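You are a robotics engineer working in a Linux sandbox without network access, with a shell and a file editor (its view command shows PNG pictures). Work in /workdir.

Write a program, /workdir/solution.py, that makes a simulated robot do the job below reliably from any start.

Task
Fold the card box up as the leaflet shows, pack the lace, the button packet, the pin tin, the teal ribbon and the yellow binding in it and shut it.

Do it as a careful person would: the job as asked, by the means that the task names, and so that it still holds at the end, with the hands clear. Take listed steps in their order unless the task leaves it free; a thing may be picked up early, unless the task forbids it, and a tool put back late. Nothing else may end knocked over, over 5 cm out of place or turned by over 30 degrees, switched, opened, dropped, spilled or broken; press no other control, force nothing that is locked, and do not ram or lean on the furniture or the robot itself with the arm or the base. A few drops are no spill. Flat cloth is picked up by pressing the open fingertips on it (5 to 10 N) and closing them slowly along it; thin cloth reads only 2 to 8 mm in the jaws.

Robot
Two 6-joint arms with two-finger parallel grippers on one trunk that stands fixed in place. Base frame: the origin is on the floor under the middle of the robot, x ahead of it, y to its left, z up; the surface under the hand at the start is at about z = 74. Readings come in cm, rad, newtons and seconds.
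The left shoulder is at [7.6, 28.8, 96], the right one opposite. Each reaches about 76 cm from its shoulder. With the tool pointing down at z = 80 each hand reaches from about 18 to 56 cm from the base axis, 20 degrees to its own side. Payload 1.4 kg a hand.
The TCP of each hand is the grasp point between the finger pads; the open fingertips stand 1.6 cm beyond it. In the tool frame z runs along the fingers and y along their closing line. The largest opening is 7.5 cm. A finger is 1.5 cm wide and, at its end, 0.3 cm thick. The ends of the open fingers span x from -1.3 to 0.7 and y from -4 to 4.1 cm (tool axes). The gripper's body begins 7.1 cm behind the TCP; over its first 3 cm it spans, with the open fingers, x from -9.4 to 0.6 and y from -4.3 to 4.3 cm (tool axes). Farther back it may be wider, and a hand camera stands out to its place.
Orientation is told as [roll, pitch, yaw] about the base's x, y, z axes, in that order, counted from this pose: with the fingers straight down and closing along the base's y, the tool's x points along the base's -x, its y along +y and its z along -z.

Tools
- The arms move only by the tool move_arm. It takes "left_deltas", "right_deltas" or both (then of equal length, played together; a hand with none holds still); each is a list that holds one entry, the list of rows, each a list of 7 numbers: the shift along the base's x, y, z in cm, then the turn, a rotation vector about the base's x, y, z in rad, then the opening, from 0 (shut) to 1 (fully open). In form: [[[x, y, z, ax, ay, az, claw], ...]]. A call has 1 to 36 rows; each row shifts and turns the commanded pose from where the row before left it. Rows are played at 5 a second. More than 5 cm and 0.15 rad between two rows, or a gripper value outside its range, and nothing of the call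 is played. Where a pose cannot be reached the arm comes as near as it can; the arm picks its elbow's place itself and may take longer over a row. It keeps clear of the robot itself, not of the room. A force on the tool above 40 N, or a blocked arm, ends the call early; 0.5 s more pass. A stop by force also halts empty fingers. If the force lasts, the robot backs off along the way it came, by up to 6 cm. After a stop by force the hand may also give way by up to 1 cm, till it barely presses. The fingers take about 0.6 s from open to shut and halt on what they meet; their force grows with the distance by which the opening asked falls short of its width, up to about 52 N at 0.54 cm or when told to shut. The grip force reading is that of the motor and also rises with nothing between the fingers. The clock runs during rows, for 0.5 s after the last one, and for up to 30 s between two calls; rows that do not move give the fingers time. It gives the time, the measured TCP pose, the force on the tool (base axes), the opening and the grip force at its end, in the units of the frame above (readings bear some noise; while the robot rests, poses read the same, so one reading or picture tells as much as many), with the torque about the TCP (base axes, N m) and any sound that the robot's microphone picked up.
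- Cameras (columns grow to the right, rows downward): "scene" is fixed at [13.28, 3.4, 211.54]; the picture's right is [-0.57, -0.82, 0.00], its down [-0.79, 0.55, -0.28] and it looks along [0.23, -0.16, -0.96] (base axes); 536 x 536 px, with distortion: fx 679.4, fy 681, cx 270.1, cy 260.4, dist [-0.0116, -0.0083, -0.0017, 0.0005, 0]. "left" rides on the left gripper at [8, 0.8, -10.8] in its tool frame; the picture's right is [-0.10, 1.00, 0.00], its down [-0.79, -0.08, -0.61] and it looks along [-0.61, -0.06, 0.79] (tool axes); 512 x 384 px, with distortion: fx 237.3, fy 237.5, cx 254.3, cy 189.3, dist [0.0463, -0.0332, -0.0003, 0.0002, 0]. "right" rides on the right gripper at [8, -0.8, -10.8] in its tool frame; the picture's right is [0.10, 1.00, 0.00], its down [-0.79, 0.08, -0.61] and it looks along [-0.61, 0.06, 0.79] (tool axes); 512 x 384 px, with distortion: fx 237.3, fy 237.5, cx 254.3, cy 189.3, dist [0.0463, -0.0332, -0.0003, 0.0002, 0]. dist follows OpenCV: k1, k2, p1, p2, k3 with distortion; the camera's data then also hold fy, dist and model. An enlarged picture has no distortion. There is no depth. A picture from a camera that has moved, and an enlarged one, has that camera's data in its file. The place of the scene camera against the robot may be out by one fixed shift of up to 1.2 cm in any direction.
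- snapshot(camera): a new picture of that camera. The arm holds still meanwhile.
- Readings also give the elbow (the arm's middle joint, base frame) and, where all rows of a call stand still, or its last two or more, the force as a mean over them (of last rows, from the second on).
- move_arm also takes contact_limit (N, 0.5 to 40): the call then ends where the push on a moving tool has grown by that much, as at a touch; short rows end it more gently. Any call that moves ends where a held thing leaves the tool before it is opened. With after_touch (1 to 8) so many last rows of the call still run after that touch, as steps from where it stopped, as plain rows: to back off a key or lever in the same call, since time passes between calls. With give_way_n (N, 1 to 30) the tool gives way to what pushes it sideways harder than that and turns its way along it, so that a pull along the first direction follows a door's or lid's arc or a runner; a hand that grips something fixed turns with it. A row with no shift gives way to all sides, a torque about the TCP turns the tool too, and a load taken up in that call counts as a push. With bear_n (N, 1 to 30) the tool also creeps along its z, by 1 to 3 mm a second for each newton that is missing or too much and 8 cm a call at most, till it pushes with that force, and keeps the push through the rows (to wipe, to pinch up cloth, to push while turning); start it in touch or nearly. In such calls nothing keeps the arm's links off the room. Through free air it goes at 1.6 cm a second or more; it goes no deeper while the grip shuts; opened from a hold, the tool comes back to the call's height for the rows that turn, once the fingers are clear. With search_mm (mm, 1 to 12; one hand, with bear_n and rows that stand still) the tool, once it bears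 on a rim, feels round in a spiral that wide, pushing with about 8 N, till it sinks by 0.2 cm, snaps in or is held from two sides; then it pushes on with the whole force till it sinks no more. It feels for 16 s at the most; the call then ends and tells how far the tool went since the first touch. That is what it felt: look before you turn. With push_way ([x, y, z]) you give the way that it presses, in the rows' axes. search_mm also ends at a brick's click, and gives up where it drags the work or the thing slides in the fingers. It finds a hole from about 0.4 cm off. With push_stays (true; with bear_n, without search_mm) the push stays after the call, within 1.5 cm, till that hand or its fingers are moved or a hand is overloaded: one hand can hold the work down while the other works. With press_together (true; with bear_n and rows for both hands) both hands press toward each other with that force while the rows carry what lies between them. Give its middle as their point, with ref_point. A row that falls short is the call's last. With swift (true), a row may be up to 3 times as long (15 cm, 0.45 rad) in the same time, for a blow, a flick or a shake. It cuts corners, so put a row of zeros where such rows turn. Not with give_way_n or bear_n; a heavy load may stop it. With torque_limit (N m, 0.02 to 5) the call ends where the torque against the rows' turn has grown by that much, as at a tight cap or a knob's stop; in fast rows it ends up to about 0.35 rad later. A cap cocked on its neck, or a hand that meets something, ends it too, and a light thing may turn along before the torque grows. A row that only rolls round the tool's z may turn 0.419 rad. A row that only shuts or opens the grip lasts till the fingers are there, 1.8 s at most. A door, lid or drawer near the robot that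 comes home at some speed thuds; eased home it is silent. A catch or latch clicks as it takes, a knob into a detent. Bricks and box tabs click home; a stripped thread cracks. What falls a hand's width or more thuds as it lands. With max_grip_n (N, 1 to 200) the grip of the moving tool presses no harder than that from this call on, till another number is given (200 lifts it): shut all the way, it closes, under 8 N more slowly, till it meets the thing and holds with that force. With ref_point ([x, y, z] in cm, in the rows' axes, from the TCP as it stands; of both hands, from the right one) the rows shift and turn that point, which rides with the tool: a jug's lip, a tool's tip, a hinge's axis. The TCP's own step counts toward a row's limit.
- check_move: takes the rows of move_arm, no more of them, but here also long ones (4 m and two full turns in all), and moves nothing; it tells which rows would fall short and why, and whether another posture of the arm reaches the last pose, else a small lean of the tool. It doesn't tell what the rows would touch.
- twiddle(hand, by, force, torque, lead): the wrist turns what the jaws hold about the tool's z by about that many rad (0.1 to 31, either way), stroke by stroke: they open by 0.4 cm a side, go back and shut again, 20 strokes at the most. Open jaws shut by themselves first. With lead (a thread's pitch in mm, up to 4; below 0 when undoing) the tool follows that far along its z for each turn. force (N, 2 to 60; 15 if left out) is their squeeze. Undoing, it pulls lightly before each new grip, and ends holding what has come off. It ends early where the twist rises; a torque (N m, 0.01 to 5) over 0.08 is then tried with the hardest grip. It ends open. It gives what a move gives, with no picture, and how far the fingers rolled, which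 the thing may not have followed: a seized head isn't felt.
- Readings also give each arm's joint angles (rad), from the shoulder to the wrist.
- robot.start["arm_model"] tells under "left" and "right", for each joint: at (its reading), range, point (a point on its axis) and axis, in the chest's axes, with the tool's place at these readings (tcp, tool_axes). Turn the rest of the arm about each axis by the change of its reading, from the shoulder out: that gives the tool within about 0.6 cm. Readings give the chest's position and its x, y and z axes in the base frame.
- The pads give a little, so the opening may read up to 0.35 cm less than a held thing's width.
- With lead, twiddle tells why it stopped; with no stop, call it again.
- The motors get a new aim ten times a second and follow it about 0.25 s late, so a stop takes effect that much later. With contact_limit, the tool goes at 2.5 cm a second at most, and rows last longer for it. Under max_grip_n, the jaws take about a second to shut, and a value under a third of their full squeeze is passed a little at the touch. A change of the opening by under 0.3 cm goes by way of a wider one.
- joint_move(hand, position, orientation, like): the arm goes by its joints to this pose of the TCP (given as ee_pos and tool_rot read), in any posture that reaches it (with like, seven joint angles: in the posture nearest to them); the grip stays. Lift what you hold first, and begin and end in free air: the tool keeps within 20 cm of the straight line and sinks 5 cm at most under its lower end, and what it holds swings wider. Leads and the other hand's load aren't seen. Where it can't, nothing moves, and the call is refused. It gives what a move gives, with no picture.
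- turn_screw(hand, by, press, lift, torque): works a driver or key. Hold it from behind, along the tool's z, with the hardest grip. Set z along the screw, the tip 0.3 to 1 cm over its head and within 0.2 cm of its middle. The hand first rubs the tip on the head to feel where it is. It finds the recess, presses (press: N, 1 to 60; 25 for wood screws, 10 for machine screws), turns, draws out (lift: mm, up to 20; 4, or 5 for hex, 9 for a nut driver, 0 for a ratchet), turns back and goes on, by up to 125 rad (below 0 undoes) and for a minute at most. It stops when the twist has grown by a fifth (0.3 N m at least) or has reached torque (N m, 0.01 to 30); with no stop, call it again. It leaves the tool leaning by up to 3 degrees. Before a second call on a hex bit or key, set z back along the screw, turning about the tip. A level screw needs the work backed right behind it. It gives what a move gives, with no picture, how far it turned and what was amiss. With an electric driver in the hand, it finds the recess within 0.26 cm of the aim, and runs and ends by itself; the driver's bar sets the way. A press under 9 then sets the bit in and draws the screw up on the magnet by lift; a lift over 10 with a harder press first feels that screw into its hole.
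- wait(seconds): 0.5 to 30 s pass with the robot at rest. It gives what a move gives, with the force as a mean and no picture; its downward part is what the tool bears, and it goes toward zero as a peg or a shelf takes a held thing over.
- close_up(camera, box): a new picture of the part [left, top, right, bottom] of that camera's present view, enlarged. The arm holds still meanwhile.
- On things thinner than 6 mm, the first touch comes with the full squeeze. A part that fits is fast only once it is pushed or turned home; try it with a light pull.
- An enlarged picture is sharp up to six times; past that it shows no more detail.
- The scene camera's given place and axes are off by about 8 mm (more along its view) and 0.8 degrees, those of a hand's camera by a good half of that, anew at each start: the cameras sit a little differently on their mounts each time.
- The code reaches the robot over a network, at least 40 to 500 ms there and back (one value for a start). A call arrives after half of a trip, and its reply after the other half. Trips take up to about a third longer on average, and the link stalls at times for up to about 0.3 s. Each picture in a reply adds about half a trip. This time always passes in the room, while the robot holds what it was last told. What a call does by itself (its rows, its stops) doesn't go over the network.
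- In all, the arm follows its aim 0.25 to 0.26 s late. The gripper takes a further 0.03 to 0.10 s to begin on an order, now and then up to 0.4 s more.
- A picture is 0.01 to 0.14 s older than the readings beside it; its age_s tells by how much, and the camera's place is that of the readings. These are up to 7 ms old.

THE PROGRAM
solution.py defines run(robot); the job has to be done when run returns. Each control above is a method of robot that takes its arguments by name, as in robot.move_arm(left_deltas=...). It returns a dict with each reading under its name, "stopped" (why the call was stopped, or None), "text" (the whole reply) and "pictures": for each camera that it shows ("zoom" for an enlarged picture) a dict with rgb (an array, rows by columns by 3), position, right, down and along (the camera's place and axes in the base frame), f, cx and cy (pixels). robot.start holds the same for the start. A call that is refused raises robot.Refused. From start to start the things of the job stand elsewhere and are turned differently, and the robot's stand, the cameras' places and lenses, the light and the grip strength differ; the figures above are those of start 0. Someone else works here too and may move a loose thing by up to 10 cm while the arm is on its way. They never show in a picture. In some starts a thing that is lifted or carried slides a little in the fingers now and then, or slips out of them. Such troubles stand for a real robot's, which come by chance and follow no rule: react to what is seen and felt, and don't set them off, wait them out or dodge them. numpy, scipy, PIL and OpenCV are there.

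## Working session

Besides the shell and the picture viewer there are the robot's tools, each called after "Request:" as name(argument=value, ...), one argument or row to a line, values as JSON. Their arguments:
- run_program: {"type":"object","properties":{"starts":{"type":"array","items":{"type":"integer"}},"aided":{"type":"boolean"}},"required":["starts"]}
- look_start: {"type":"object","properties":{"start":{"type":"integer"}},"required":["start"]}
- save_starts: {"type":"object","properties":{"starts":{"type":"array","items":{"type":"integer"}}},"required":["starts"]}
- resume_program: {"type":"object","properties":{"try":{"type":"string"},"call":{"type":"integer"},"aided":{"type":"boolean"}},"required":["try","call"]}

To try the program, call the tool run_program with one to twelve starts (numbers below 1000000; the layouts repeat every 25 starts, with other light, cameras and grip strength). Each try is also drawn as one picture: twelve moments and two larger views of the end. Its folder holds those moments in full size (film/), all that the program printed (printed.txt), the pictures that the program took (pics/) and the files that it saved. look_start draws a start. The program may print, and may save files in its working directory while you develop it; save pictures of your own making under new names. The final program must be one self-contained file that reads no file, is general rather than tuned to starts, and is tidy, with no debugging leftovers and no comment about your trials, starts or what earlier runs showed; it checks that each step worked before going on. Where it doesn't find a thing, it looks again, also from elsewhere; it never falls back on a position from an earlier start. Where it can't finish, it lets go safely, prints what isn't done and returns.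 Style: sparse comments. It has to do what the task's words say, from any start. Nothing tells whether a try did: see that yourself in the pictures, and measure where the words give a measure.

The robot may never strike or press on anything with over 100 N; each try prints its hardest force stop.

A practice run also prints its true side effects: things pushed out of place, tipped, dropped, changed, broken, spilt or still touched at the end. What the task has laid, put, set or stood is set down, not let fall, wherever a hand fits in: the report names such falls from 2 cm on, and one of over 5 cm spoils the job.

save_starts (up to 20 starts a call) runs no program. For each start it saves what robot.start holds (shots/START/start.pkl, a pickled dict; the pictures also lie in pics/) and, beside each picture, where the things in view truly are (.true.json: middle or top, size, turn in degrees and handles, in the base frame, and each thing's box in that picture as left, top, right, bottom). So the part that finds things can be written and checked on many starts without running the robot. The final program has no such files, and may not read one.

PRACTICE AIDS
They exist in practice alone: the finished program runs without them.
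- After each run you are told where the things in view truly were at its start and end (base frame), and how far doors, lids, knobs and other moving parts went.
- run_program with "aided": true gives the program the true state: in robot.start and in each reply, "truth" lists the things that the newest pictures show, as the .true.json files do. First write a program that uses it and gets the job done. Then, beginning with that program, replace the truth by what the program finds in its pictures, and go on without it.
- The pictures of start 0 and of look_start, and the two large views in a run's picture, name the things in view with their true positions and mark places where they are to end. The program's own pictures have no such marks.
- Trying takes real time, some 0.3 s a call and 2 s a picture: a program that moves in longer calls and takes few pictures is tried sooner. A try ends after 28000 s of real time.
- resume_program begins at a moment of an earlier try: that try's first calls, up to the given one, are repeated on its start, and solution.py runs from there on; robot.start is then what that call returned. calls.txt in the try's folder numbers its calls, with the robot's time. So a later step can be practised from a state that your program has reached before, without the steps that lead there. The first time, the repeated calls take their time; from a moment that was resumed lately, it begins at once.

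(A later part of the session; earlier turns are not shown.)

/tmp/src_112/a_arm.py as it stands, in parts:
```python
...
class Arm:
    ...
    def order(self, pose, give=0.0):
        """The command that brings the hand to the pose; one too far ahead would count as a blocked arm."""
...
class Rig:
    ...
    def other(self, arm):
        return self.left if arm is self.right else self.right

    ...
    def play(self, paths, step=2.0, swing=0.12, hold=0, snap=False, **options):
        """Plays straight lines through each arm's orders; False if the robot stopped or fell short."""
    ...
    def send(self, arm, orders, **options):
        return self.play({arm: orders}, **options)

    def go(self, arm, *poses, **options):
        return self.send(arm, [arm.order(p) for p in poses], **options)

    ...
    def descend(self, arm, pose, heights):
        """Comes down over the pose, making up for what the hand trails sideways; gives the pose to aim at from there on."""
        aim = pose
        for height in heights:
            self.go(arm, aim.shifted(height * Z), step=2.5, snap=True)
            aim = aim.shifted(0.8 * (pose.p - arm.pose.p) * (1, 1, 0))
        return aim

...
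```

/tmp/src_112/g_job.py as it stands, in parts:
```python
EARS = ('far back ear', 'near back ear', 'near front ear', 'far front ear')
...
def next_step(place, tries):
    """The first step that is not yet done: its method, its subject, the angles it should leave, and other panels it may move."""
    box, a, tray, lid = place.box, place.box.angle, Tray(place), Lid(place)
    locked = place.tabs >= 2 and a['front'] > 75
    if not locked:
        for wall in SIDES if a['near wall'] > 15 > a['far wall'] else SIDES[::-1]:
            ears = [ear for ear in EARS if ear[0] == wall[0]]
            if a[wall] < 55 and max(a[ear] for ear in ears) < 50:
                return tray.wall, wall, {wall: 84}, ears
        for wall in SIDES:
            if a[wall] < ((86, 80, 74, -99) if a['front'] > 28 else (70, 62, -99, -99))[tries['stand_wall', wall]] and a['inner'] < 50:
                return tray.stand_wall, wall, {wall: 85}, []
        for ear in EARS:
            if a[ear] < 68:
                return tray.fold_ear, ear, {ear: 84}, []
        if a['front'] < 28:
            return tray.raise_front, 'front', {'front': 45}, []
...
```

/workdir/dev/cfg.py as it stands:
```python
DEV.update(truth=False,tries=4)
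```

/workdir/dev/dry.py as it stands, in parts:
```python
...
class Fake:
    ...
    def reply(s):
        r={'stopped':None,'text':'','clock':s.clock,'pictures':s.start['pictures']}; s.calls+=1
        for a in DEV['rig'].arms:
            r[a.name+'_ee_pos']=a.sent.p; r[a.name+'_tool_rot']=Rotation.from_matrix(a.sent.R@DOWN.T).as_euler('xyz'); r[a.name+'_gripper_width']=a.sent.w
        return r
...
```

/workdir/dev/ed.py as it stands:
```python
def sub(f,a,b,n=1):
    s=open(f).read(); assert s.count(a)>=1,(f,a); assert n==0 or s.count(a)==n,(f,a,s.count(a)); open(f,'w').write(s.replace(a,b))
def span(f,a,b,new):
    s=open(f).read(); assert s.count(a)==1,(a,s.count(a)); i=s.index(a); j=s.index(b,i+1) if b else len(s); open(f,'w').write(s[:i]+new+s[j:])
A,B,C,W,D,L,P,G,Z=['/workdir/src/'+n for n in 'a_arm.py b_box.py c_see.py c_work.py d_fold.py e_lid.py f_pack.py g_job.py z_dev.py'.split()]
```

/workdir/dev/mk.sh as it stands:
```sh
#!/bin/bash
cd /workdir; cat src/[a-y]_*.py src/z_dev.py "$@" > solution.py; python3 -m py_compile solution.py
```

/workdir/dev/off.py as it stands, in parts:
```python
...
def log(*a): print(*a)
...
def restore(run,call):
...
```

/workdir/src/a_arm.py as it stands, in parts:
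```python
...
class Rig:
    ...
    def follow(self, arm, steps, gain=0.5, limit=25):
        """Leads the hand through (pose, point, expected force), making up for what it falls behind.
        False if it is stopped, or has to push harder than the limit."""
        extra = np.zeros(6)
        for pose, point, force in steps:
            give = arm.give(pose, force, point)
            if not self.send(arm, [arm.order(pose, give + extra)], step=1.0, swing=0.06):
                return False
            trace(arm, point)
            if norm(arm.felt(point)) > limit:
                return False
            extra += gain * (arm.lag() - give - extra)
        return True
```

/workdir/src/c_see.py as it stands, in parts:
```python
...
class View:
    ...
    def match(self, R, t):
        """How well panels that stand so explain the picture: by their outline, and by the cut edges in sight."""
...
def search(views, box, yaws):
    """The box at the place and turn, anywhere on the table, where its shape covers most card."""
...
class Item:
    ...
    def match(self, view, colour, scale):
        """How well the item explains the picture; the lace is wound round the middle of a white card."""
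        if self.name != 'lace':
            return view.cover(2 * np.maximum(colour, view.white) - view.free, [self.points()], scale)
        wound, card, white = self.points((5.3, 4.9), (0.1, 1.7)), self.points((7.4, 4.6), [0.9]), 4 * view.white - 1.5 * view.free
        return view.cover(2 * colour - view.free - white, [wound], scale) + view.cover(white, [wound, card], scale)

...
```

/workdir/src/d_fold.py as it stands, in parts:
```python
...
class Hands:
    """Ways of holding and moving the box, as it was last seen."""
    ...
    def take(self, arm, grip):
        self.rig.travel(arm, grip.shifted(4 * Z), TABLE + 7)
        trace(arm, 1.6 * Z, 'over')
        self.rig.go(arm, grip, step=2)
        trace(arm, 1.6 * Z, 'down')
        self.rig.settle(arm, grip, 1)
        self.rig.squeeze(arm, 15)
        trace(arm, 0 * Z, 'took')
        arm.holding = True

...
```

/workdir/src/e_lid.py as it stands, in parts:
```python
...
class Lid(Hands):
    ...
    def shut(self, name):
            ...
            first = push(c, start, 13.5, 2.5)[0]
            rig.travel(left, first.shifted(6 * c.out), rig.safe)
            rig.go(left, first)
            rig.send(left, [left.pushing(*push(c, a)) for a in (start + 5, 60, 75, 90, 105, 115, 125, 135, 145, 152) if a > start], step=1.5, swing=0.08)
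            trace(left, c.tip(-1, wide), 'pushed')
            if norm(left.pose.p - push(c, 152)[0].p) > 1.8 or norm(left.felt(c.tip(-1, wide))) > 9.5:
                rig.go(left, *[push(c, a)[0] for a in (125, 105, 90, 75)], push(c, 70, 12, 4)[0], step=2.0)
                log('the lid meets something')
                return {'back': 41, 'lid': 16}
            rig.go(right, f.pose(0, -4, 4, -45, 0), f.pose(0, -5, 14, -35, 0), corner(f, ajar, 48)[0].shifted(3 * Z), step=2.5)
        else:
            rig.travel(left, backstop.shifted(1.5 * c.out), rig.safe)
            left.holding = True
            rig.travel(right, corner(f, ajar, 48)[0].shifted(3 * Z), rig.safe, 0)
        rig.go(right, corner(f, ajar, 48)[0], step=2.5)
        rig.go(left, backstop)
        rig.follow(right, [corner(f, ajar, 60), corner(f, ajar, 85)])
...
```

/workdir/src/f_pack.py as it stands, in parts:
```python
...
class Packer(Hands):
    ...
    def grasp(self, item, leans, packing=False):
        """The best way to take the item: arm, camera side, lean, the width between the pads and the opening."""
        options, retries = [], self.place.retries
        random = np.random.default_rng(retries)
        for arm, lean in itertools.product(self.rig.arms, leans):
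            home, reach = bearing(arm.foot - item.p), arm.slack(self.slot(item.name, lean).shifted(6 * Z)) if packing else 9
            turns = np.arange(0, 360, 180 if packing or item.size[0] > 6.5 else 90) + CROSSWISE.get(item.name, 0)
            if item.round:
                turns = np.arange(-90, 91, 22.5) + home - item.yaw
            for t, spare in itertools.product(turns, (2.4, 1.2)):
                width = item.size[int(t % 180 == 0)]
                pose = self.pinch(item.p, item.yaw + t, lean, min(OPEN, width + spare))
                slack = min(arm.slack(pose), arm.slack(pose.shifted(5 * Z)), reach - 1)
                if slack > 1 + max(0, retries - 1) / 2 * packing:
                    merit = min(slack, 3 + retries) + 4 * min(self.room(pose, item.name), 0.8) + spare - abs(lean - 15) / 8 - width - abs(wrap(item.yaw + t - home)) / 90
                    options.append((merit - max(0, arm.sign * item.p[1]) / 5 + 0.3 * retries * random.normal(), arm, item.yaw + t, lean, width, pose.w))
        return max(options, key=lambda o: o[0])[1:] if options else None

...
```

```bash
cd /workdir; cat > /tmp/e1.py <<'EOF'
import sys; sys.path.insert(0,'dev')
from ed import *
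sub(P,'''if slack > 1 + max(0, retries - 1) / 2 * packing:''','''if slack > (1 + max(0, retries - 1) / 2 if packing else np.interp(item.p[0], (24, 30), (0.3, 1))):''')
sub(G,'''            if a[wall] < 55 and max(a[ear] for ear in ears) < 50:
''','''            least = (78, 76, 72, 55, 55)[tries['wall', wall]] if max(a[ear] for ear in EARS) < 50 else 55
            if a[wall] < least and max(a[ear] for ear in ears) < 50:
''')
sub(A,'''        extra = np.zeros(6)
        for pose, point, force in steps:
            give = arm.give(pose, force, point)
            if not self.send(arm, [arm.order(pose, give + extra)], step=1.0, swing=0.06):
                return False
''','''        extra, other = np.zeros(6), self.other(arm)
        for pose, point, force in steps:
            give = arm.give(pose, force, point)
            orders = {arm: [arm.order(pose, give + extra)], other: [other.sent]}
            if not self.send(arm, orders[arm], step=1.0, swing=0.06):
                # card that slides along both fingers counts as a lost hold, which stops both arms
                if 'held thing' not in self.reply['text'] or not self.play(orders, step=1.0, swing=0.06):
                    return False
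''')
sub(L,'''return {'back': 41, 'lid': 16}''','''return {'back': max(41, box.angle['back']), 'lid': max(16, box.angle['lid'])}''')
sub(D,'''        self.rig.go(arm, grip, step=2)
''','''        self.rig.go(arm, self.rig.descend(arm, grip, [3.7]), step=2)
''')
EOF
python3 /tmp/e1.py; cat > /tmp/t5.py <<'EOF'
import sys,re; sys.path.insert(0,'dev')
from off import *
class Stop(Exception): pass
def stop(*a,**k): raise Stop()
Hands.set_up=stop; Hands.take=stop
for run in ('112_start21','112_start49','112_start22','112_start23','112_start55'):
    L=[l for l in open('/workdir/runs/%s/log.txt'%run) if l.startswith('==')]
    for a,b in zip(L,L[1:]):
        m=re.match(r'== (raise_front|raise_back|wall|move) ([a-z ]+) \|',b)
        if m:
            pl=restore(run,int(re.search(r'call (\d+)',a)[1])); print(run,m[1],m[2],'nW%.0f fW%.0f'%(pl.box.angle['near wall'],pl.box.angle['far wall']),end=' ')
            try: getattr({'raise_back':Lid,'move':Packer}.get(m[1],Tray)(pl),m[1])(m[2])
            except Stop: print() if m[1]=='move' else None
            except Trouble as t: print('TROUBLE',t)
EOF
python3 /tmp/t5.py 2>&1 | cut -c1-170
```

```text
112_start21 wall far wall nW0 fW0 pair left [4, 1, 30, -23.1, 0] hold [11.06  3.5   1.9 ] [ 0.12  0.45 -0.88] room 2.5 merit 0.9
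112_start21 wall near wall nW0 fW84 pair left [5, 1, 30, 4.8, 14] hold [ 2.63 -0.19  1.86] [-0.24  0.4  -0.88] room 2.8 merit 0.1
112_start21 move box nW88 fW83 
112_start21 raise_front front nW80 fW75 pair left  hold [  0.08 -10.81   1.75] [ 0.2   0.42 -0.88] room 5.4 merit 4.1
112_start21 raise_front front nW43 fW75 pair left  hold [ -1.84 -10.8    1.75] [ 0.2   0.43 -0.88] room 5.6 merit 4.3
112_start49 wall far wall nW0 fW0 pair left [4, 1, 30, -23.1, 0] hold [11.08  3.51  1.9 ] [ 0.12  0.45 -0.88] room 2.4 merit 0.4
112_start49 wall near wall nW0 fW87 pair right  hold [-10.7  -0.    1.9] [ 0.  0. -1.] room 4.3 merit 6.2
112_start49 wall near wall nW54 fW87 pair left [0, 1, 30, 4.8, 14] hold [ 2.22 -5.78  1.75] [ 0.16  0.44 -0.88] room 3.4 merit -0.3
112_start49 raise_front front nW75 fW75 pair left  hold [  0.14 -10.8    1.75] [ 0.2   0.42 -0.88] room 6.0 merit 3.6
112_start49 move box nW46 fW74 
112_start49 raise_front front nW45 fW88 pair left  hold [ -1.88 -10.8    1.75] [ 0.19  0.43 -0.88] room 5.3 merit 4.3
112_start49 raise_front front nW45 fW88 pair left  hold [ -1.88 -10.8    1.75] [ 0.19  0.43 -0.88] room 5.3 merit 4.3
112_start49 raise_front front nW44 fW87 pair left  hold [ -1.88 -10.8    1.75] [ 0.19  0.43 -0.88] room 5.3 merit 4.3
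112_start22 wall far wall nW0 fW0 pair right [4, -1, 30, -23.1, 0] hold [11.15  4.44  1.9 ] [ 0.06 -0.46 -0.88] room 3.6 merit 1.0
112_start22 wall near wall nW0 fW86 pair right  hold [-10.7  -0.    1.9] [ 0.  0. -1.] room 4.7 merit 6.7
112_start22 raise_front front nW81 fW75 pair left  hold [  0.08 -10.81   1.75] [ 0.2   0.42 -0.88] room 5.7 merit 3.6
112_start22 move box nW89 fW89 
112_start22 raise_back back nW89 fW89 pair right  hold [ 1.03 11.12  1.91] [ 0.02 -0.24 -0.97] room 4.0 merit 4.9
112_start23 wall far wall nW0 fW0 pair right [4, -1, 30, -23.1, 0] hold [11.13  4.45  1.9 ] [ 0.06 -0.47 -0.88] room 3.1 merit 0.8
112_start23 wall far wall nW0 fW0 pair right [4, -1, 30, -23.1, 0] hold [11.13  4.45  1.9 ] [ 0.06 -0.47 -0.88] room 3.1 merit 0.8
112_start23 wall near wall nW0 fW76 pair right  hold [-10.7   4.    1.9] [ 0.  0. -1.] room 3.9 merit 6.1
112_start23 wall near wall nW50 fW86 pair right [-5, 1, -20, 4.8, 14] hold [2.41 0.39 1.9 ] [-0.02 -0.47 -0.88] room 3.1 merit 1.4
112_start23 raise_front front nW72 fW73 pair left  hold [  0.08 -10.81   1.75] [ 0.21  0.42 -0.88] room 5.6 merit 3.5
112_start23 move box nW62 fW72 
112_start23 move box nW63 fW-2 Traceback (most recent call last):
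  File "/tmp/t5.py", line 12, in <module>
    try: getattr({'raise_back':Lid,'move':Packer}.get(m[1],Tray)(pl),m[1])(m[2])
         ~~~~~~~~~~~~~~~~~~~~~~~~~~~~~~~~~~~~~~~~~~~~~~~~~~~~~~~~~~~~~~~~~^^^^^^
  File "<string>", line 200, in move
  File "<string>", line 162, in slide
  File "<string>", line 354, in travel
  File "<string>", line 311, in go
  File "<string>", line 308, in send
  File "<string>", line 285, in play
AttributeError: 'Fake' object has no attribute 'move_arm'
```

```bash
cd /workdir; dev/mk.sh dev/cfg.py; python3 -c "import solution"; cp -r src /tmp/src_113
```

```text
(no output)
```

Request:
run_program(
  starts=[71,96,73,98,74,99,72,70,75,77,78,92],
)

```text
start 71: the program ran to its end; ended at 1525 s after 817 calls; force stops 0; side effects: none; picture: runs/114_start71/film.png
truly, at the start (base frame, cm): card box middle [47.3, -5.6, 74.1], turned 10.0 degrees; lace middle [53.0, 45.5, 74.9], turned -100.0 degrees; card box inside top [47.3, -5.5, 74.3], turned 10.0 degrees; button packet middle [58.8, 31.2, 74.9], turned -53.0 degrees; pin tin middle [69.7, -30.0, 74.9], turned 82.0 degrees; teal ribbon middle [38.8, -31.9, 74.9], turned -139.0 degrees; yellow binding middle [29.3, -24.8, 74.9], turned 20.0 degrees; card box left front ear middle [37.7, -18.2, 74.1], turned to -0.0 degrees (shut 90.0, open 0.0); card box left side middle [35.9, -7.6, 74.1], turned to 0.0 degrees (shut 90.0, open 0.0); card box front wall middle [49.0, -16.1, 74.1], turned to -0.0 degrees (shut 90.0, open 0.0); card box left back ear middle [34.2, 2.8, 74.1], turned to 0.0 degrees (shut 90.0, open 0.0); card box wall top middle [49.5, -18.8, 74.1], turned to -0.0 degrees (shut 90.0, open 0.0); card box inner wall middle [49.9, -21.4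, 74.1], turned to 0.0 degrees (shut 90.0, open 0.0); card box lid flap middle [42.3, 24.2, 74.1], turned to 0.0 degrees (shut 90.0, open 0.0); card box back wall middle [45.5, 4.8, 74.1], turned to -0.0 degrees (shut 90.0, open 0.0); card box left lid wing middle [33.4, 13.3, 74.1], turned to 0.0 degrees (shut 90.0, open 0.0)
truly, at the end (base frame, cm): card box middle [39.2, -8.2, 74.1], turned 15.0 degrees; card box wall top middle [41.2, -15.7, 79.0], turned to 81.9 degrees (shut 90.0, open 0.0); card box left front ear middle [35.1, -17.3, 76.6], turned to 89.6 degrees (shut 90.0, open 0.0); card box lid flap middle [41.0, -14.9, 77.2], turned to 87.5 degrees (shut 90.0, open 0.0); card box front wall middle [41.3, -16.1, 76.6], turned to 89.5 degrees (shut 90.0, open 0.0); card box inner wall middle [41.1, -15.4, 76.7], turned to 97.1 degrees (shut 90.0, open 0.0); card box lid middle [39.0, -7.5, 79.0], turned to 92.0 degrees (shut 90.0, open 0.0); card box left lid wing middle [30.6, -10.0, 77.2], turned to 87.6 degrees (shut 90.0, open 0.0); card box left side middle [30.3, -10.5, 76.6], turned to 89.1 degrees (shut 90.0, open 0.0); card box right front ear middle [47.3, -14.1, 76.6], turned to 89.6 degrees (shut 90.0, open 0.0); card box right back ear middle [43.5, 1.1, 76.6], turned to 89.6 degrees (shut 90.0, open 0.0); card box back wall middle [37.1, -0.2, 76.6], turned to 87.3 degrees (shut 90.0, open 0.0); card box left back ear middle [30.9, -2.2, 76.6], turned to 89.6 degrees (shut 90.0, open 0.0); card box right lid wing middle [47.6, -5.5, 77.2], turned to 87.6 degrees (shut 90.0, open 0.0); card box right side middle [48.1, -5.8, 76.6], turned to 89.1 degrees (shut 90.0, open 0.0)
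truly, parts that move: card box left front ear turns from 90 (shut) to 0 (open) degrees: -0 at the start, -38.7 to 164.4 on the way, 89.6 at the end; card box left side turns from 90 (shut) to 0 (open) degrees: 0 at the start, 0 to 149.9 on the way, 89.1 at the end; card box front wall turns from 90 (shut) to 0 (open) degrees: -0 at the start, -0 to 90.8 on the way, 89.5 at the end; card box left back ear turns from 90 (shut) to 0 (open) degrees: 0 at the start, -38.6 to 158.3 on the way, 89.6 at the end; card box wall top turns from 90 (shut) to 0 (open) degrees: -0 at the start, -0 to 98.4 on the way, 81.9 at the end; card box inner wall turns from 90 (shut) to 0 (open) degrees: 0 at the start, 0 to 110.4 on the way, 97.1 at the end; card box lid flap turns from 90 (shut) to 0 (open) degrees: 0 at the start, -19.5 to 112.8 on the way, 87.5 at the end; card box back wall turns from 90 (shut) to 0 (open) degrees: -0 at the start, -1.5 to 90.5 on the way, 87.3 at the end

start 96: the program ran to its end; ended at 1589 s after 883 calls; force stops 0; side effects: none; picture: runs/114_start96/film.png
truly, at the start (base frame, cm): card box middle [47.3, -5.6, 74.1], turned 10.0 degrees; lace middle [53.0, 45.5, 74.9], turned -100.0 degrees; card box inside top [47.3, -5.5, 74.3], turned 10.0 degrees; button packet middle [58.8, 31.2, 74.9], turned -53.0 degrees; pin tin middle [69.7, -30.0, 74.9], turned 82.0 degrees; teal ribbon middle [38.8, -31.9, 74.9], turned -139.0 degrees; yellow binding middle [29.3, -24.8, 74.9], turned 20.0 degrees; card box left front ear middle [37.7, -18.2, 74.1], turned to -0.0 degrees (shut 90.0, open 0.0); card box left side middle [35.9, -7.6, 74.1], turned to 0.0 degrees (shut 90.0, open 0.0); card box left back ear middle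 [34.2, 2.8, 74.1], turned to 0.0 degrees (shut 90.0, open 0.0); card box front wall middle [49.0, -16.1, 74.1], turned to -0.0 degrees (shut 90.0, open 0.0); card box wall top middle [49.5, -18.8, 74.1], turned to -0.0 degrees (shut 90.0, open 0.0); card box inner wall middle [49.9, -21.4, 74.1], turned to 0.0 degrees (shut 90.0, open 0.0); card box back wall middle [45.5, 4.8, 74.1], turned to -0.0 degrees (shut 90.0, open 0.0); card box lid flap middle [42.3, 24.2, 74.1], turned to 0.0 degrees (shut 90.0, open 0.0); card box left lid wing middle [33.4, 13.3, 74.1], turned to 0.0 degrees (shut 90.0, open 0.0)
truly, at the end (base frame, cm): card box middle [39.3, -8.0, 74.1], turned 13.0 degrees; card box wall top middle [41.1, -15.6, 79.0], turned to 80.9 degrees (shut 90.0, open 0.0); card box left front ear middle [35.0, -17.0, 76.6], turned to 89.6 degrees (shut 90.0, open 0.0); card box lid flap middle [40.9, -14.8, 76.9], turned to 86.9 degrees (shut 90.0, open 0.0); card box front wall middle [41.2, -15.9, 76.6], turned to 89.5 degrees (shut 90.0, open 0.0); card box inner wall middle [41.0, -15.3, 76.7], turned to 98.1 degrees (shut 90.0, open 0.0); card box lid middle [39.1, -7.3, 78.9], turned to 92.8 degrees (shut 90.0, open 0.0); card box left lid wing middle [30.7, -9.6, 77.1], turned to 87.7 degrees (shut 90.0, open 0.0); card box left side middle [30.4, -10.1, 76.6], turned to 89.2 degrees (shut 90.0, open 0.0); card box right back ear middle [43.8, 1.1, 76.6], turned to 89.4 degrees (shut 90.0, open 0.0); card box back wall middle [37.4, 0.1, 76.6], turned to 87.5 degrees (shut 90.0, open 0.0); card box left back ear middle [31.2, -1.8, 76.6], turned to 89.4 degrees (shut 90.0, open 0.0); card box right lid wing middle [47.7, -5.6, 77.1], turned to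 87.7 degrees (shut 90.0, open 0.0); card box right side middle [48.2, -5.9, 76.6], turned to 89.2 degrees (shut 90.0, open 0.0)
truly, parts that move: card box left front ear turns from 90 (shut) to 0 (open) degrees: -0 at the start, -36 to 161.4 on the way, 89.6 at the end; card box left side turns from 90 (shut) to 0 (open) degrees: 0 at the start, -0.1 to 149.2 on the way, 89.2 at the end; card box left back ear turns from 90 (shut) to 0 (open) degrees: 0 at the start, -35.9 to 171 on the way, 89.4 at the end; card box front wall turns from 90 (shut) to 0 (open) degrees: -0 at the start, -0 to 90.8 on the way, 89.5 at the end; card box wall top turns from 90 (shut) to 0 (open) degrees: -0 at the start, -0 to 98.4 on the way, 80.9 at the end; card box inner wall turns from 90 (shut) to 0 (open) degrees: 0 at the start, 0 to 110.2 on the way, 98.1 at the end; card box back wall turns from 90 (shut) to 0 (open) degrees: -0 at the start, -1.5 to 90.6 on the way, 87.5 at the end; card box lid flap turns from 90 (shut) to 0 (open) degrees: 0 at the start, -19.1 to 115 on the way, 86.9 at the end

start 73: the program ran to its end; ended at 1493 s after 868 calls; force stops 0; side effects: none; picture: runs/114_start73/film.png
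truly, at the start (base frame, cm): card box middle [44.6, -18.8, 74.1], turned -16.0 degrees; lace middle [54.6, 22.9, 74.9], turned 94.0 degrees; card box inside top [44.6, -18.6, 74.3], turned -16.0 degrees; button packet middle [31.0, 7.5, 74.9], turned -7.0 degrees; pin tin middle [29.4, -43.6, 74.9], turned 85.0 degrees; teal ribbon middle [43.4, -42.1, 74.9], turned -106.0 degrees; yellow binding middle [38.6, -51.0, 74.9], turned 145.0 degrees; card box left back ear middle [36.4, -5.5, 74.1], turned to 0.0 degrees (shut 90.0, open 0.0); card box left side middle [33.5, -15.6, 74.1], turned to 0.0 degrees (shut 90.0, open 0.0); card box left lid wing middle [40.3, 4.3, 74.1], turned to 0.0 degrees (shut 90.0, open 0.0); card box back wall middle [47.5, -8.6, 74.1], turned to -0.0 degrees (shut 90.0, open 0.0); card box lid middle [50.3, 1.0, 74.1], turned to 0.0 degrees (shut 90.0, open 0.0); card box left front ear middle [30.5, -25.9, 74.1], turned to -0.0 degrees (shut 90.0, open 0.0); card box lid flap middle [53.0, 10.3, 74.1], turned to 0.0 degrees (shut 90.0, open 0.0); card box front wall middle [41.7, -28.9, 74.1], turned to -0.0 degrees (shut 90.0, open 0.0); card box wall top middle [40.9, -31.6, 74.1], turned to -0.0 degrees (shut 90.0, open 0.0)
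truly, at the end (base frame, cm): card box middle [39.6, -8.9, 74.1], turned 8.0 degrees; card box inside top [39.5, -8.8, 74.3], turned 8.0 degrees; card box wall top middle [40.6, -16.7, 79.0], turned to 81.0 degrees (shut 90.0, open 0.0); card box front wall middle [40.7, -17.0, 76.6], turned to 89.5 degrees (shut 90.0, open 0.0); card box left front ear middle [34.4, -17.6, 76.6], turned to 89.6 degrees (shut 90.0, open 0.0); card box lid flap middle [40.5, -15.9, 77.0], turned to 87.3 degrees (shut 90.0, open 0.0); card box inner wall middle [40.6, -16.3, 76.7], turned to 98.1 degrees (shut 90.0, open 0.0); card box back wall middle [38.4, -0.7, 76.6], turned to 87.5 degrees (shut 90.0, open 0.0); card box left back ear middle [32.1, -2.0, 76.6], turned to 89.4 degrees (shut 90.0, open 0.0); card box lid middle [39.5, -8.2, 79.0], turned to 92.3 degrees (shut 90.0, open 0.0); card box left lid wing middle [30.8, -9.7, 77.1], turned to 87.7 degrees (shut 90.0, open 0.0); card box left side middle [30.5, -10.2, 76.6], turned to 89.2 degrees (shut 90.0, open 0.0); card box right lid wing middle [48.2, -7.4, 77.1], turned to 87.7 degrees (shut 90.0, open 0.0); card box right side middle [48.7, -7.7, 76.6], turned to 89.2 degrees (shut 90.0, open 0.0); leaflet middle [77.3, -13.6, 87.3], turned -90.0 degrees
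truly, parts that move: card box left back ear turns from 90 (shut) to 0 (open) degrees: 0 at the start, -22.6 to 158.1 on the way, 89.4 at the end; card box left side turns from 90 (shut) to 0 (open) degrees: 0 at the start, 0 to 152.7 on the way, 89.2 at the end; card box left lid wing turns from 90 (shut) to 0 (open) degrees: 0 at the start, 0 to 163.6 on the way, 87.7 at the end; card box back wall turns from 90 (shut) to 0 (open) degrees: -0 at the start, -1.6 to 90.5 on the way, 87.5 at the end; card box lid turns from 90 (shut) to 0 (open) degrees: 0 at the start, -5.5 to 92.3 on the way, 92.3 at the end; card box left front ear turns from 90 (shut) to 0 (open) degrees: -0 at the start, -47.6 to 162.4 on the way, 89.6 at the end; card box lid flap turns from 90 (shut) to 0 (open) degrees: 0 at the start, -18.6 to 111.3 on the way, 87.3 at the end; card box front wall turns from 90 (shut) to 0 (open) degrees: -0 at the start, -0 to 91.8 on the way, 89.5 at the end

start 98: the program ran to its end; ended at 1977 s after 1043 calls; force stops 0; side effects: none; picture: runs/114_start98/film.png
truly, at the start (base frame, cm): card box middle [44.6, -18.8, 74.1], turned -16.0 degrees; lace middle [54.6, 22.9, 74.9], turned 94.0 degrees; card box inside top [44.6, -18.6, 74.3], turned -16.0 degrees; button packet middle [31.0, 7.5, 74.9], turned -7.0 degrees; pin tin middle [29.3, -43.6, 74.9], turned 85.0 degrees; teal ribbon middle [43.4, -42.1, 74.9], turned -106.0 degrees; yellow binding middle [38.5, -51.0, 74.9], turned 145.0 degrees; card box inner wall middle [40.1, -34.2, 74.1], turned to 0.0 degrees (shut 90.0, open 0.0); card box wall top middle [40.9, -31.6, 74.1], turned to -0.0 degrees (shut 90.0, open 0.0); card box front wall middle [41.7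, -29.0, 74.1], turned to -0.0 degrees (shut 90.0, open 0.0); card box left back ear middle [36.4, -5.5, 74.1], turned to 0.0 degrees (shut 90.0, open 0.0); card box left front ear middle [30.5, -25.9, 74.1], turned to -0.0 degrees (shut 90.0, open 0.0); card box left lid wing middle [40.3, 4.3, 74.1], turned to 0.0 degrees (shut 90.0, open 0.0); card box left side middle [33.5, -15.6, 74.1], turned to 0.0 degrees (shut 90.0, open 0.0); card box right front ear middle [52.7, -32.3, 74.1], turned to -0.0 degrees (shut 90.0, open 0.0); card box back wall middle [47.5, -8.6, 74.1], turned to -0.0 degrees (shut 90.0, open 0.0)
truly, at the end (base frame, cm): card box middle [39.1, -7.5, 74.1], turned 10.0 degrees; card box inside top [39.0, -7.3, 74.3], turned 10.0 degrees; card box wall top middle [40.4, -15.2, 79.0], turned to 81.3 degrees (shut 90.0, open 0.0); card box left front ear middle [34.3, -16.3, 76.6], turned to 89.6 degrees (shut 90.0, open 0.0); card box lid flap middle [40.3, -14.4, 77.1], turned to 87.5 degrees (shut 90.0, open 0.0); card box front wall middle [40.5, -15.6, 76.6], turned to 89.5 degrees (shut 90.0, open 0.0); card box inner wall middle [40.4, -14.9, 76.7], turned to 97.8 degrees (shut 90.0, open 0.0); card box lid middle [38.9, -6.8, 79.0], turned to 92.1 degrees (shut 90.0, open 0.0); card box left lid wing middle [30.3, -8.7, 77.2], turned to 87.6 degrees (shut 90.0, open 0.0); card box left side middle [30.0, -9.1, 76.6], turned to 89.1 degrees (shut 90.0, open 0.0); card box back wall middle [37.6, 0.6, 76.6], turned to 87.3 degrees (shut 90.0, open 0.0); card box left back ear middle [31.3, -0.9, 76.6], turned to 89.6 degrees (shut 90.0, open 0.0); card box right back ear middle [44.1, 1.3, 76.6], turned to 89.6 degrees (shut 90.0,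 open 0.0); card box right lid wing middle [47.6, -5.6, 77.2], turned to 87.6 degrees (shut 90.0, open 0.0); card box right side middle [48.1, -5.9, 76.6], turned to 89.1 degrees (shut 90.0, open 0.0)
truly, parts that move: card box inner wall turns from 90 (shut) to 0 (open) degrees: 0 at the start, 0 to 109.1 on the way, 97.8 at the end; card box wall top turns from 90 (shut) to 0 (open) degrees: -0 at the start, -0 to 97.6 on the way, 81.3 at the end; card box front wall turns from 90 (shut) to 0 (open) degrees: -0 at the start, -0 to 93.7 on the way, 89.5 at the end; card box left back ear turns from 90 (shut) to 0 (open) degrees: 0 at the start, -1 to 164 on the way, 89.6 at the end; card box left front ear turns from 90 (shut) to 0 (open) degrees: -0 at the start, -2.1 to 157 on the way, 89.6 at the end; card box left lid wing turns from 90 (shut) to 0 (open) degrees: 0 at the start, 0 to 164 on the way, 87.6 at the end; card box left side turns from 90 (shut) to 0 (open) degrees: 0 at the start, 0 to 135.7 on the way, 89.1 at the end; card box right front ear turns from 90 (shut) to 0 (open) degrees: -0 at the start, -28.7 to 149.9 on the way, 89.6 at the end

start 74: the program ran to its end; ended at 1515 s after 896 calls; force stops 0; side effects: none; picture: runs/114_start74/film.png
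truly, at the start (base frame, cm): card box middle [45.1, -12.3, 74.1], turned -6.0 degrees; lace middle [36.2, 29.4, 74.9], turned -52.0 degrees; card box inside top [45.1, -12.2, 74.3], turned -6.0 degrees; button packet middle [48.0, 26.5, 74.9], turned 42.0 degrees; pin tin middle [57.6, -33.8, 74.9], turned 85.0 degrees; teal ribbon middle [23.3, -29.8, 74.9], turned -45.0 degrees; yellow binding middle [35.0, -37.7, 74.9], turned -81.0 degrees; card box left front ear middle [32.5, -21.9, 74.1], turned to -0.0 degrees (shut 90.0, open 0.0); card box left back ear middle [34.6, -0.7, 74.1], turned to 0.0 degrees (shut 90.0, open 0.0); card box left lid wing middle [36.6, 9.5, 74.1], turned to 0.0 degrees (shut 90.0, open 0.0); card box wall top middle [43.7, -25.6, 74.1], turned to -0.0 degrees (shut 90.0, open 0.0); card box front wall middle [44.0, -22.9, 74.1], turned to -0.0 degrees (shut 90.0, open 0.0); card box inner wall middle [43.5, -28.3, 74.1], turned to 0.0 degrees (shut 90.0, open 0.0); card box left side middle [33.5, -11.2, 74.1], turned to 0.0 degrees (shut 90.0, open 0.0); card box lid middle [47.1, 8.2, 74.1], turned to 0.0 degrees (shut 90.0, open 0.0); card box back wall middle [46.1, -1.8, 74.1], turned to -0.0 degrees (shut 90.0, open 0.0)
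truly, at the end (base frame, cm): card box middle [40.1, -8.0, 74.1], turned 13.0 degrees; card box inside top [40.0, -7.9, 74.3], turned 13.0 degrees; card box wall top middle [41.8, -15.7, 79.0], turned to 81.0 degrees (shut 90.0, open 0.0); card box left front ear middle [35.7, -17.1, 76.6], turned to 89.6 degrees (shut 90.0, open 0.0); card box lid flap middle [41.6, -14.9, 77.0], turned to 87.1 degrees (shut 90.0, open 0.0); card box front wall middle [41.9, -16.0, 76.6], turned to 89.5 degrees (shut 90.0, open 0.0); card box inner wall middle [41.7, -15.3, 76.7], turned to 98.0 degrees (shut 90.0, open 0.0); card box lid middle [39.9, -7.3, 79.0], turned to 92.6 degrees (shut 90.0, open 0.0); card box left lid wing middle [31.4, -9.6, 77.1], turned to 87.7 degrees (shut 90.0, open 0.0); card box left side middle [31.1, -10.0, 76.6], turned to 89.2 degrees (shut 90.0, open 0.0); card box back wall middle [38.3, 0.0, 76.6], turned to 87.4 degrees (shut 90.0, open 0.0); card box left back ear middle [32.0, -1.8, 76.6], turned to 89.6 degrees (shut 90.0, open 0.0); card box right back ear middle [44.7, 1.0, 76.6], turned to 89.6 degrees (shut 90.0, open 0.0); card box right lid wing middle [48.6, -5.7, 77.1], turned to 87.7 degrees (shut 90.0, open 0.0); card box right side middle [49.0, -6.0, 76.6], turned to 89.2 degrees (shut 90.0, open 0.0)
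truly, parts that move: card box left front ear turns from 90 (shut) to 0 (open) degrees: -0 at the start, -47.4 to 156.6 on the way, 89.6 at the end; card box left back ear turns from 90 (shut) to 0 (open) degrees: 0 at the start, -47.4 to 163.7 on the way, 89.6 at the end; card box left lid wing turns from 90 (shut) to 0 (open) degrees: 0 at the start, 0 to 164.9 on the way, 87.7 at the end; card box wall top turns from 90 (shut) to 0 (open) degrees: -0 at the start, -0 to 97.5 on the way, 81 at the end; card box front wall turns from 90 (shut) to 0 (open) degrees: -0 at the start, -0 to 92.2 on the way, 89.5 at the end; card box inner wall turns from 90 (shut) to 0 (open) degrees: 0 at the start, 0 to 108.9 on the way, 98 at the end; card box left side turns from 90 (shut) to 0 (open) degrees: 0 at the start, 0 to 152.3 on the way, 89.2 at the end; card box lid turns from 90 (shut) to 0 (open) degrees: 0 at the start, -2.3 to 92.6 on the way, 92.6 at the end

start 99: the program ran to its end; ended at 1480 s after 889 calls; force stops 0; side effects: none; picture: runs/114_start99/film.png
truly, at the start (base frame, cm): card box middle [45.1, -12.3, 74.1], turned -6.0 degrees; lace middle [36.2, 29.4, 74.9], turned -52.0 degrees; card box inside top [45.1, -12.2, 74.3], turned -6.0 degrees; button packet middle [48.0, 26.5, 74.9], turned 42.0 degrees; pin tin middle [57.6, -33.8, 74.9], turned 85.0 degrees; teal ribbon middle [23.3, -29.8, 74.9], turned -45.0 degrees; yellow binding middle [35.0, -37.7, 74.9], turned -81.0 degrees; card box left front ear middle [32.5, -21.9, 74.1], turned to -0.0 degrees (shut 90.0, open 0.0); card box left back ear middle [34.6, -0.7, 74.1], turned to 0.0 degrees (shut 90.0, open 0.0); card box left lid wing middle [36.6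, 9.5, 74.1], turned to 0.0 degrees (shut 90.0, open 0.0); card box wall top middle [43.7, -25.6, 74.1], turned to -0.0 degrees (shut 90.0, open 0.0); card box inner wall middle [43.5, -28.3, 74.1], turned to 0.0 degrees (shut 90.0, open 0.0); card box front wall middle [44.0, -22.9, 74.1], turned to -0.0 degrees (shut 90.0, open 0.0); card box left side middle [33.5, -11.2, 74.1], turned to 0.0 degrees (shut 90.0, open 0.0); card box back wall middle [46.1, -1.8, 74.1], turned to -0.0 degrees (shut 90.0, open 0.0); card box lid middle [47.1, 8.2, 74.1], turned to 0.0 degrees (shut 90.0, open 0.0)
truly, at the end (base frame, cm): card box middle [39.7, -8.6, 74.1], turned 12.0 degrees; card box wall top middle [41.4, -16.2, 79.0], turned to 79.9 degrees (shut 90.0, open 0.0); card box back wall middle [38.0, -0.5, 76.6], turned to 87.4 degrees (shut 90.0, open 0.0); card box lid flap middle [41.2, -15.4, 77.0], turned to 87.0 degrees (shut 90.0, open 0.0); card box front wall middle [41.4, -16.6, 76.6], turned to 89.5 degrees (shut 90.0, open 0.0); card box inner wall middle [41.3, -15.9, 76.7], turned to 99.2 degrees (shut 90.0, open 0.0); card box lid middle [39.6, -7.9, 78.9], turned to 92.6 degrees (shut 90.0, open 0.0); card box left lid wing middle [31.1, -10.0, 77.1], turned to 87.7 degrees (shut 90.0, open 0.0); card box left side middle [30.8, -10.5, 76.6], turned to 89.2 degrees (shut 90.0, open 0.0); card box right side middle [48.7, -6.7, 76.6], turned to 89.2 degrees (shut 90.0, open 0.0); leaflet middle [76.5, 6.0, 87.3], turned -77.0 degrees
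truly, parts that move: card box left front ear turns from 90 (shut) to 0 (open) degrees: -0 at the start, -60.7 to 161.8 on the way, 89.6 at the end; card box left back ear turns from 90 (shut) to 0 (open) degrees: 0 at the start, -60.6 to 166.6 on the way, 89.6 at the end; card box left lid wing turns from 90 (shut) to 0 (open) degrees: 0 at the start, 0 to 163.8 on the way, 87.7 at the end; card box wall top turns from 90 (shut) to 0 (open) degrees: -0 at the start, -0 to 97.3 on the way, 79.9 at the end; card box inner wall turns from 90 (shut) to 0 (open) degrees: 0 at the start, 0 to 110.3 on the way, 99.2 at the end; card box front wall turns from 90 (shut) to 0 (open) degrees: -0 at the start, -0 to 90.7 on the way, 89.5 at the end; card box left side turns from 90 (shut) to 0 (open) degrees: 0 at the start, 0 to 156.4 on the way, 89.2 at the end; card box back wall turns from 90 (shut) to 0 (open) degrees: -0 at the start, -1.4 to 90.5 on the way, 87.4 at the end

start 72: the program ran to its end; ended at 1429 s after 724 calls; force stops 0; side effects: none; picture: runs/114_start72/film.png
truly, at the start (base frame, cm): card box middle [41.9, -6.6, 74.1], turned 17.0 degrees; lace middle [32.2, 37.5, 74.9], turned 143.0 degrees; card box inside top [41.8, -6.4, 74.3], turned 17.0 degrees; button packet middle [49.9, 33.7, 74.9], turned 14.0 degrees; pin tin middle [51.9, -38.3, 74.9], turned 69.0 degrees; teal ribbon middle [38.9, -44.5, 74.9], turned 136.0 degrees; yellow binding middle [63.6, -13.0, 74.9], turned -178.0 degrees; card box left front ear middle [34.0, -20.2, 74.1], turned to -0.0 degrees (shut 90.0, open 0.0); card box left side middle [30.8, -10.0, 74.1], turned to 0.0 degrees (shut 90.0, open 0.0); card box front wall middle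 [45.0, -16.7, 74.1], turned to -0.0 degrees (shut 90.0, open 0.0); card box wall top middle [45.8, -19.3, 74.1], turned to -0.0 degrees (shut 90.0, open 0.0); card box inner wall middle [46.6, -21.9, 74.1], turned to 0.0 degrees (shut 90.0, open 0.0); card box left back ear middle [27.7, 0.1, 74.1], turned to 0.0 degrees (shut 90.0, open 0.0); card box right front ear middle [56.1, -13.4, 74.1], turned to -0.0 degrees (shut 90.0, open 0.0); card box back wall middle [38.8, 3.5, 74.1], turned to -0.0 degrees (shut 90.0, open 0.0); card box right side middle [52.9, -3.1, 74.1], turned to 0.0 degrees (shut 90.0, open 0.0)
truly, at the end (base frame, cm): card box middle [39.2, -8.5, 74.1], turned 12.0 degrees; card box inside top [39.2, -8.4, 74.3], turned 12.0 degrees; card box wall top middle [40.8, -16.2, 79.0], turned to 80.5 degrees (shut 90.0, open 0.0); card box left front ear middle [34.7, -17.5, 76.6], turned to 89.6 degrees (shut 90.0, open 0.0); card box front wall middle [40.9, -16.5, 76.6], turned to 89.5 degrees (shut 90.0, open 0.0); card box lid flap middle [40.6, -15.4, 76.9], turned to 86.6 degrees (shut 90.0, open 0.0); card box inner wall middle [40.7, -15.9, 76.7], turned to 98.5 degrees (shut 90.0, open 0.0); card box lid middle [39.1, -7.8, 78.9], turned to 93.1 degrees (shut 90.0, open 0.0); card box left lid wing middle [30.6, -9.9, 77.0], turned to 87.7 degrees (shut 90.0, open 0.0); card box left side middle [30.2, -10.4, 76.6], turned to 89.3 degrees (shut 90.0, open 0.0); card box back wall middle [37.6, -0.4, 76.6], turned to 87.4 degrees (shut 90.0, open 0.0); card box left back ear middle [31.3, -2.2, 76.6], turned to 89.6 degrees (shut 90.0, open 0.0); card box right back ear middle [44.0, 0.4, 76.6], turned to 89.6 degrees (shut 90.0, open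 0.0); card box right lid wing middle [47.7, -6.4, 77.0], turned to 87.7 degrees (shut 90.0, open 0.0); card box right side middle [48.2, -6.7, 76.6], turned to 89.3 degrees (shut 90.0, open 0.0)
truly, parts that move: card box left front ear turns from 90 (shut) to 0 (open) degrees: -0 at the start, -69.6 to 162.8 on the way, 89.6 at the end; card box left side turns from 90 (shut) to 0 (open) degrees: 0 at the start, -0.1 to 158.9 on the way, 89.3 at the end; card box front wall turns from 90 (shut) to 0 (open) degrees: -0 at the start, -0 to 90.6 on the way, 89.5 at the end; card box wall top turns from 90 (shut) to 0 (open) degrees: -0 at the start, -0 to 98.1 on the way, 80.5 at the end; card box inner wall turns from 90 (shut) to 0 (open) degrees: 0 at the start, 0 to 110.3 on the way, 98.5 at the end; card box left back ear turns from 90 (shut) to 0 (open) degrees: 0 at the start, -69.6 to 162.8 on the way, 89.6 at the end; card box right front ear turns from 90 (shut) to 0 (open) degrees: -0 at the start, -30.8 to 151.8 on the way, 89.6 at the end; card box back wall turns from 90 (shut) to 0 (open) degrees: -0 at the start, -1.9 to 90.5 on the way, 87.4 at the end

start 70: the program ran to its end; ended at 1531 s after 854 calls; force stops 0; side effects: none; picture: runs/114_start70/film.png
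truly, at the start (base frame, cm): card box middle [43.7, 3.7, 74.1], turned -17.0 degrees; lace middle [57.5, 44.4, 74.9], turned -9.0 degrees; card box inside top [43.8, 3.9, 74.3], turned -17.0 degrees; button packet middle [35.4, 46.0, 74.9], turned 62.0 degrees; pin tin middle [60.9, -2.8, 74.9], turned 177.0 degrees; teal ribbon middle [27.2, 8.7, 74.9], turned 153.0 degrees; yellow binding middle [61.0, -35.2, 74.9], turned 160.0 degrees; card box left back ear middle [35.7, 17.1, 74.1], turned to 0.0 degrees (shut 90.0, open 0.0); card box left front ear middle [29.5, -3.2, 74.1], turned to -0.0 degrees (shut 90.0, open 0.0); card box left lid wing middle [39.7, 26.8, 74.1], turned to 0.0 degrees (shut 90.0, open 0.0); card box wall top middle [39.8, -9.0, 74.1], turned to -0.0 degrees (shut 90.0, open 0.0); card box inner wall middle [39.0, -11.6, 74.1], turned to 0.0 degrees (shut 90.0, open 0.0); card box front wall middle [40.6, -6.4, 74.1], turned to -0.0 degrees (shut 90.0, open 0.0); card box back wall middle [46.8, 13.8, 74.1], turned to -0.0 degrees (shut 90.0, open 0.0); card box lid middle [49.7, 23.4, 74.1], turned to 0.0 degrees (shut 90.0, open 0.0); card box left side middle [32.6, 7.1, 74.1], turned to 0.0 degrees (shut 90.0, open 0.0)
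truly, at the end (base frame, cm): card box middle [38.4, -7.8, 74.1], turned 11.0 degrees; card box wall top middle [39.9, -15.5, 79.0], turned to 79.9 degrees (shut 90.0, open 0.0); card box left front ear middle [33.8, -16.7, 76.6], turned to 89.6 degrees (shut 90.0, open 0.0); card box lid flap middle [39.8, -14.7, 77.0], turned to 87.0 degrees (shut 90.0, open 0.0); card box front wall middle [40.0, -15.8, 76.6], turned to 89.5 degrees (shut 90.0, open 0.0); card box inner wall middle [39.8, -15.1, 76.7], turned to 99.1 degrees (shut 90.0, open 0.0); card box lid middle [38.2, -7.1, 79.0], turned to 92.6 degrees (shut 90.0, open 0.0); card box left lid wing middle [29.7, -9.2, 77.1], turned to 87.7 degrees (shut 90.0, open 0.0); card box left side middle [29.4, -9.6, 76.6], turned to 89.2 degrees (shut 90.0, open 0.0); card box back wall middle [36.7, 0.3, 76.6], turned to 87.4 degrees (shut 90.0, open 0.0); card box right back ear middle [43.2, 1.1, 76.6], turned to 89.6 degrees (shut 90.0, open 0.0); card box left back ear middle [30.5, -1.4, 76.6], turned to 89.6 degrees (shut 90.0, open 0.0); card box right lid wing middle [46.9, -5.7, 77.1], turned to 87.7 degrees (shut 90.0, open 0.0); card box right side middle [47.4, -6.0, 76.6], turned to 89.2 degrees (shut 90.0, open 0.0); leaflet middle [75.7, 6.7, 87.3], turned -91.0 degrees
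truly, parts that move: card box left back ear turns from 90 (shut) to 0 (open) degrees: 0 at the start, -52.3 to 167.3 on the way, 89.6 at the end; card box left front ear turns from 90 (shut) to 0 (open) degrees: -0 at the start, -52.4 to 164 on the way, 89.6 at the end; card box left lid wing turns from 90 (shut) to 0 (open) degrees: 0 at the start, 0 to 163.4 on the way, 87.7 at the end; card box wall top turns from 90 (shut) to 0 (open) degrees: -0 at the start, -0 to 98.3 on the way, 79.9 at the end; card box inner wall turns from 90 (shut) to 0 (open) degrees: 0 at the start, 0 to 110.4 on the way, 99.1 at the end; card box front wall turns from 90 (shut) to 0 (open) degrees: -0 at the start, -0 to 90.8 on the way, 89.5 at the end; card box back wall turns from 90 (shut) to 0 (open) degrees: -0 at the start, -1.4 to 90.5 on the way, 87.4 at the end; card box lid turns from 90 (shut) to 0 (open) degrees: 0 at the start, -1.9 to 92.6 on the way, 92.6 at the end

start 75: the program ran to its end; ended at 1528 s after 874 calls; force stops 0; side effects: none; picture: runs/114_start75/film.png
truly, at the start (base frame, cm): card box middle [48.7, -11.3, 74.1], turned 39.0 degrees; lace middle [51.1, 27.0, 74.9], turned 42.0 degrees; card box inside top [48.6, -11.2, 74.3], turned 39.0 degrees; button packet middle [61.8, 9.2, 74.9], turned -35.0 degrees; pin tin middle [64.5, -29.8, 74.9], turned 90.0 degrees; teal ribbon middle [36.5, -30.5, 74.9], turned 99.0 degrees; yellow binding middle [51.0, -45.5, 74.9], turned -67.0 degrees; card box left side middle [39.6, -18.6, 74.1], turned to 0.0 degrees (shut 90.0, open 0.0); card box left back ear middle [33.1, -10.3, 74.1], turned to 0.0 degrees (shut 90.0, open 0.0); card box left front ear middle [46.4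, -26.9, 74.1], turned to -0.0 degrees (shut 90.0, open 0.0); card box left lid wing middle [27.4, -1.6, 74.1], turned to 0.0 degrees (shut 90.0, open 0.0); card box back wall middle [42.1, -3.1, 74.1], turned to -0.0 degrees (shut 90.0, open 0.0); card box front wall middle [55.3, -19.6, 74.1], turned to -0.0 degrees (shut 90.0, open 0.0); card box wall top middle [57.0, -21.7, 74.1], turned to -0.0 degrees (shut 90.0, open 0.0); card box inner wall middle [58.7, -23.8, 74.1], turned to 0.0 degrees (shut 90.0, open 0.0); card box lid flap middle [29.8, 12.3, 74.1], turned to 0.0 degrees (shut 90.0, open 0.0)
truly, at the end (base frame, cm): card box middle [38.5, -8.1, 74.1], turned 11.0 degrees; card box inside top [38.4, -7.9, 74.3], turned 11.0 degrees; card box wall top middle [39.9, -15.8, 79.0], turned to 81.1 degrees (shut 90.0, open 0.0); card box front wall middle [40.0, -16.2, 76.6], turned to 89.5 degrees (shut 90.0, open 0.0); card box left front ear middle [33.7, -17.0, 76.6], turned to 89.6 degrees (shut 90.0, open 0.0); card box lid flap middle [39.8, -15.0, 77.1], turned to 87.4 degrees (shut 90.0, open 0.0); card box inner wall middle [39.8, -15.5, 76.7], turned to 98.0 degrees (shut 90.0, open 0.0); card box back wall middle [36.9, 0.0, 76.6], turned to 87.3 degrees (shut 90.0, open 0.0); card box left back ear middle [30.6, -1.6, 76.6], turned to 89.5 degrees (shut 90.0, open 0.0); card box right back ear middle [43.4, 0.8, 76.6], turned to 89.5 degrees (shut 90.0, open 0.0); card box lid middle [38.3, -7.4, 79.0], turned to 92.1 degrees (shut 90.0, open 0.0); card box left lid wing middle [29.8, -9.3, 77.2], turned to 87.6 degrees (shut 90.0, open 0.0); card box left side middle [29.4, -9.8, 76.6], turned to 89.1 degrees (shut 90.0, open 0.0); card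 box right lid wing middle [47.0, -6.1, 77.2], turned to 87.6 degrees (shut 90.0, open 0.0); card box right side middle [47.5, -6.4, 76.6], turned to 89.1 degrees (shut 90.0, open 0.0)
truly, parts that move: card box left side turns from 90 (shut) to 0 (open) degrees: 0 at the start, 0 to 150.9 on the way, 89.1 at the end; card box left back ear turns from 90 (shut) to 0 (open) degrees: 0 at the start, -41.5 to 166.6 on the way, 89.5 at the end; card box left front ear turns from 90 (shut) to 0 (open) degrees: -0 at the start, -40.9 to 159.8 on the way, 89.6 at the end; card box left lid wing turns from 90 (shut) to 0 (open) degrees: 0 at the start, 0 to 162.7 on the way, 87.6 at the end; card box back wall turns from 90 (shut) to 0 (open) degrees: -0 at the start, -1.7 to 90.5 on the way, 87.3 at the end; card box front wall turns from 90 (shut) to 0 (open) degrees: -0 at the start, -0 to 90.8 on the way, 89.5 at the end; card box wall top turns from 90 (shut) to 0 (open) degrees: -0 at the start, -0 to 97.6 on the way, 81.1 at the end; card box inner wall turns from 90 (shut) to 0 (open) degrees: 0 at the start, -0.1 to 109.3 on the way, 98 at the end

start 77: the program ran to its end; ended at 1419 s after 785 calls; force stops 0; side effects: none; picture: runs/114_start77/film.png
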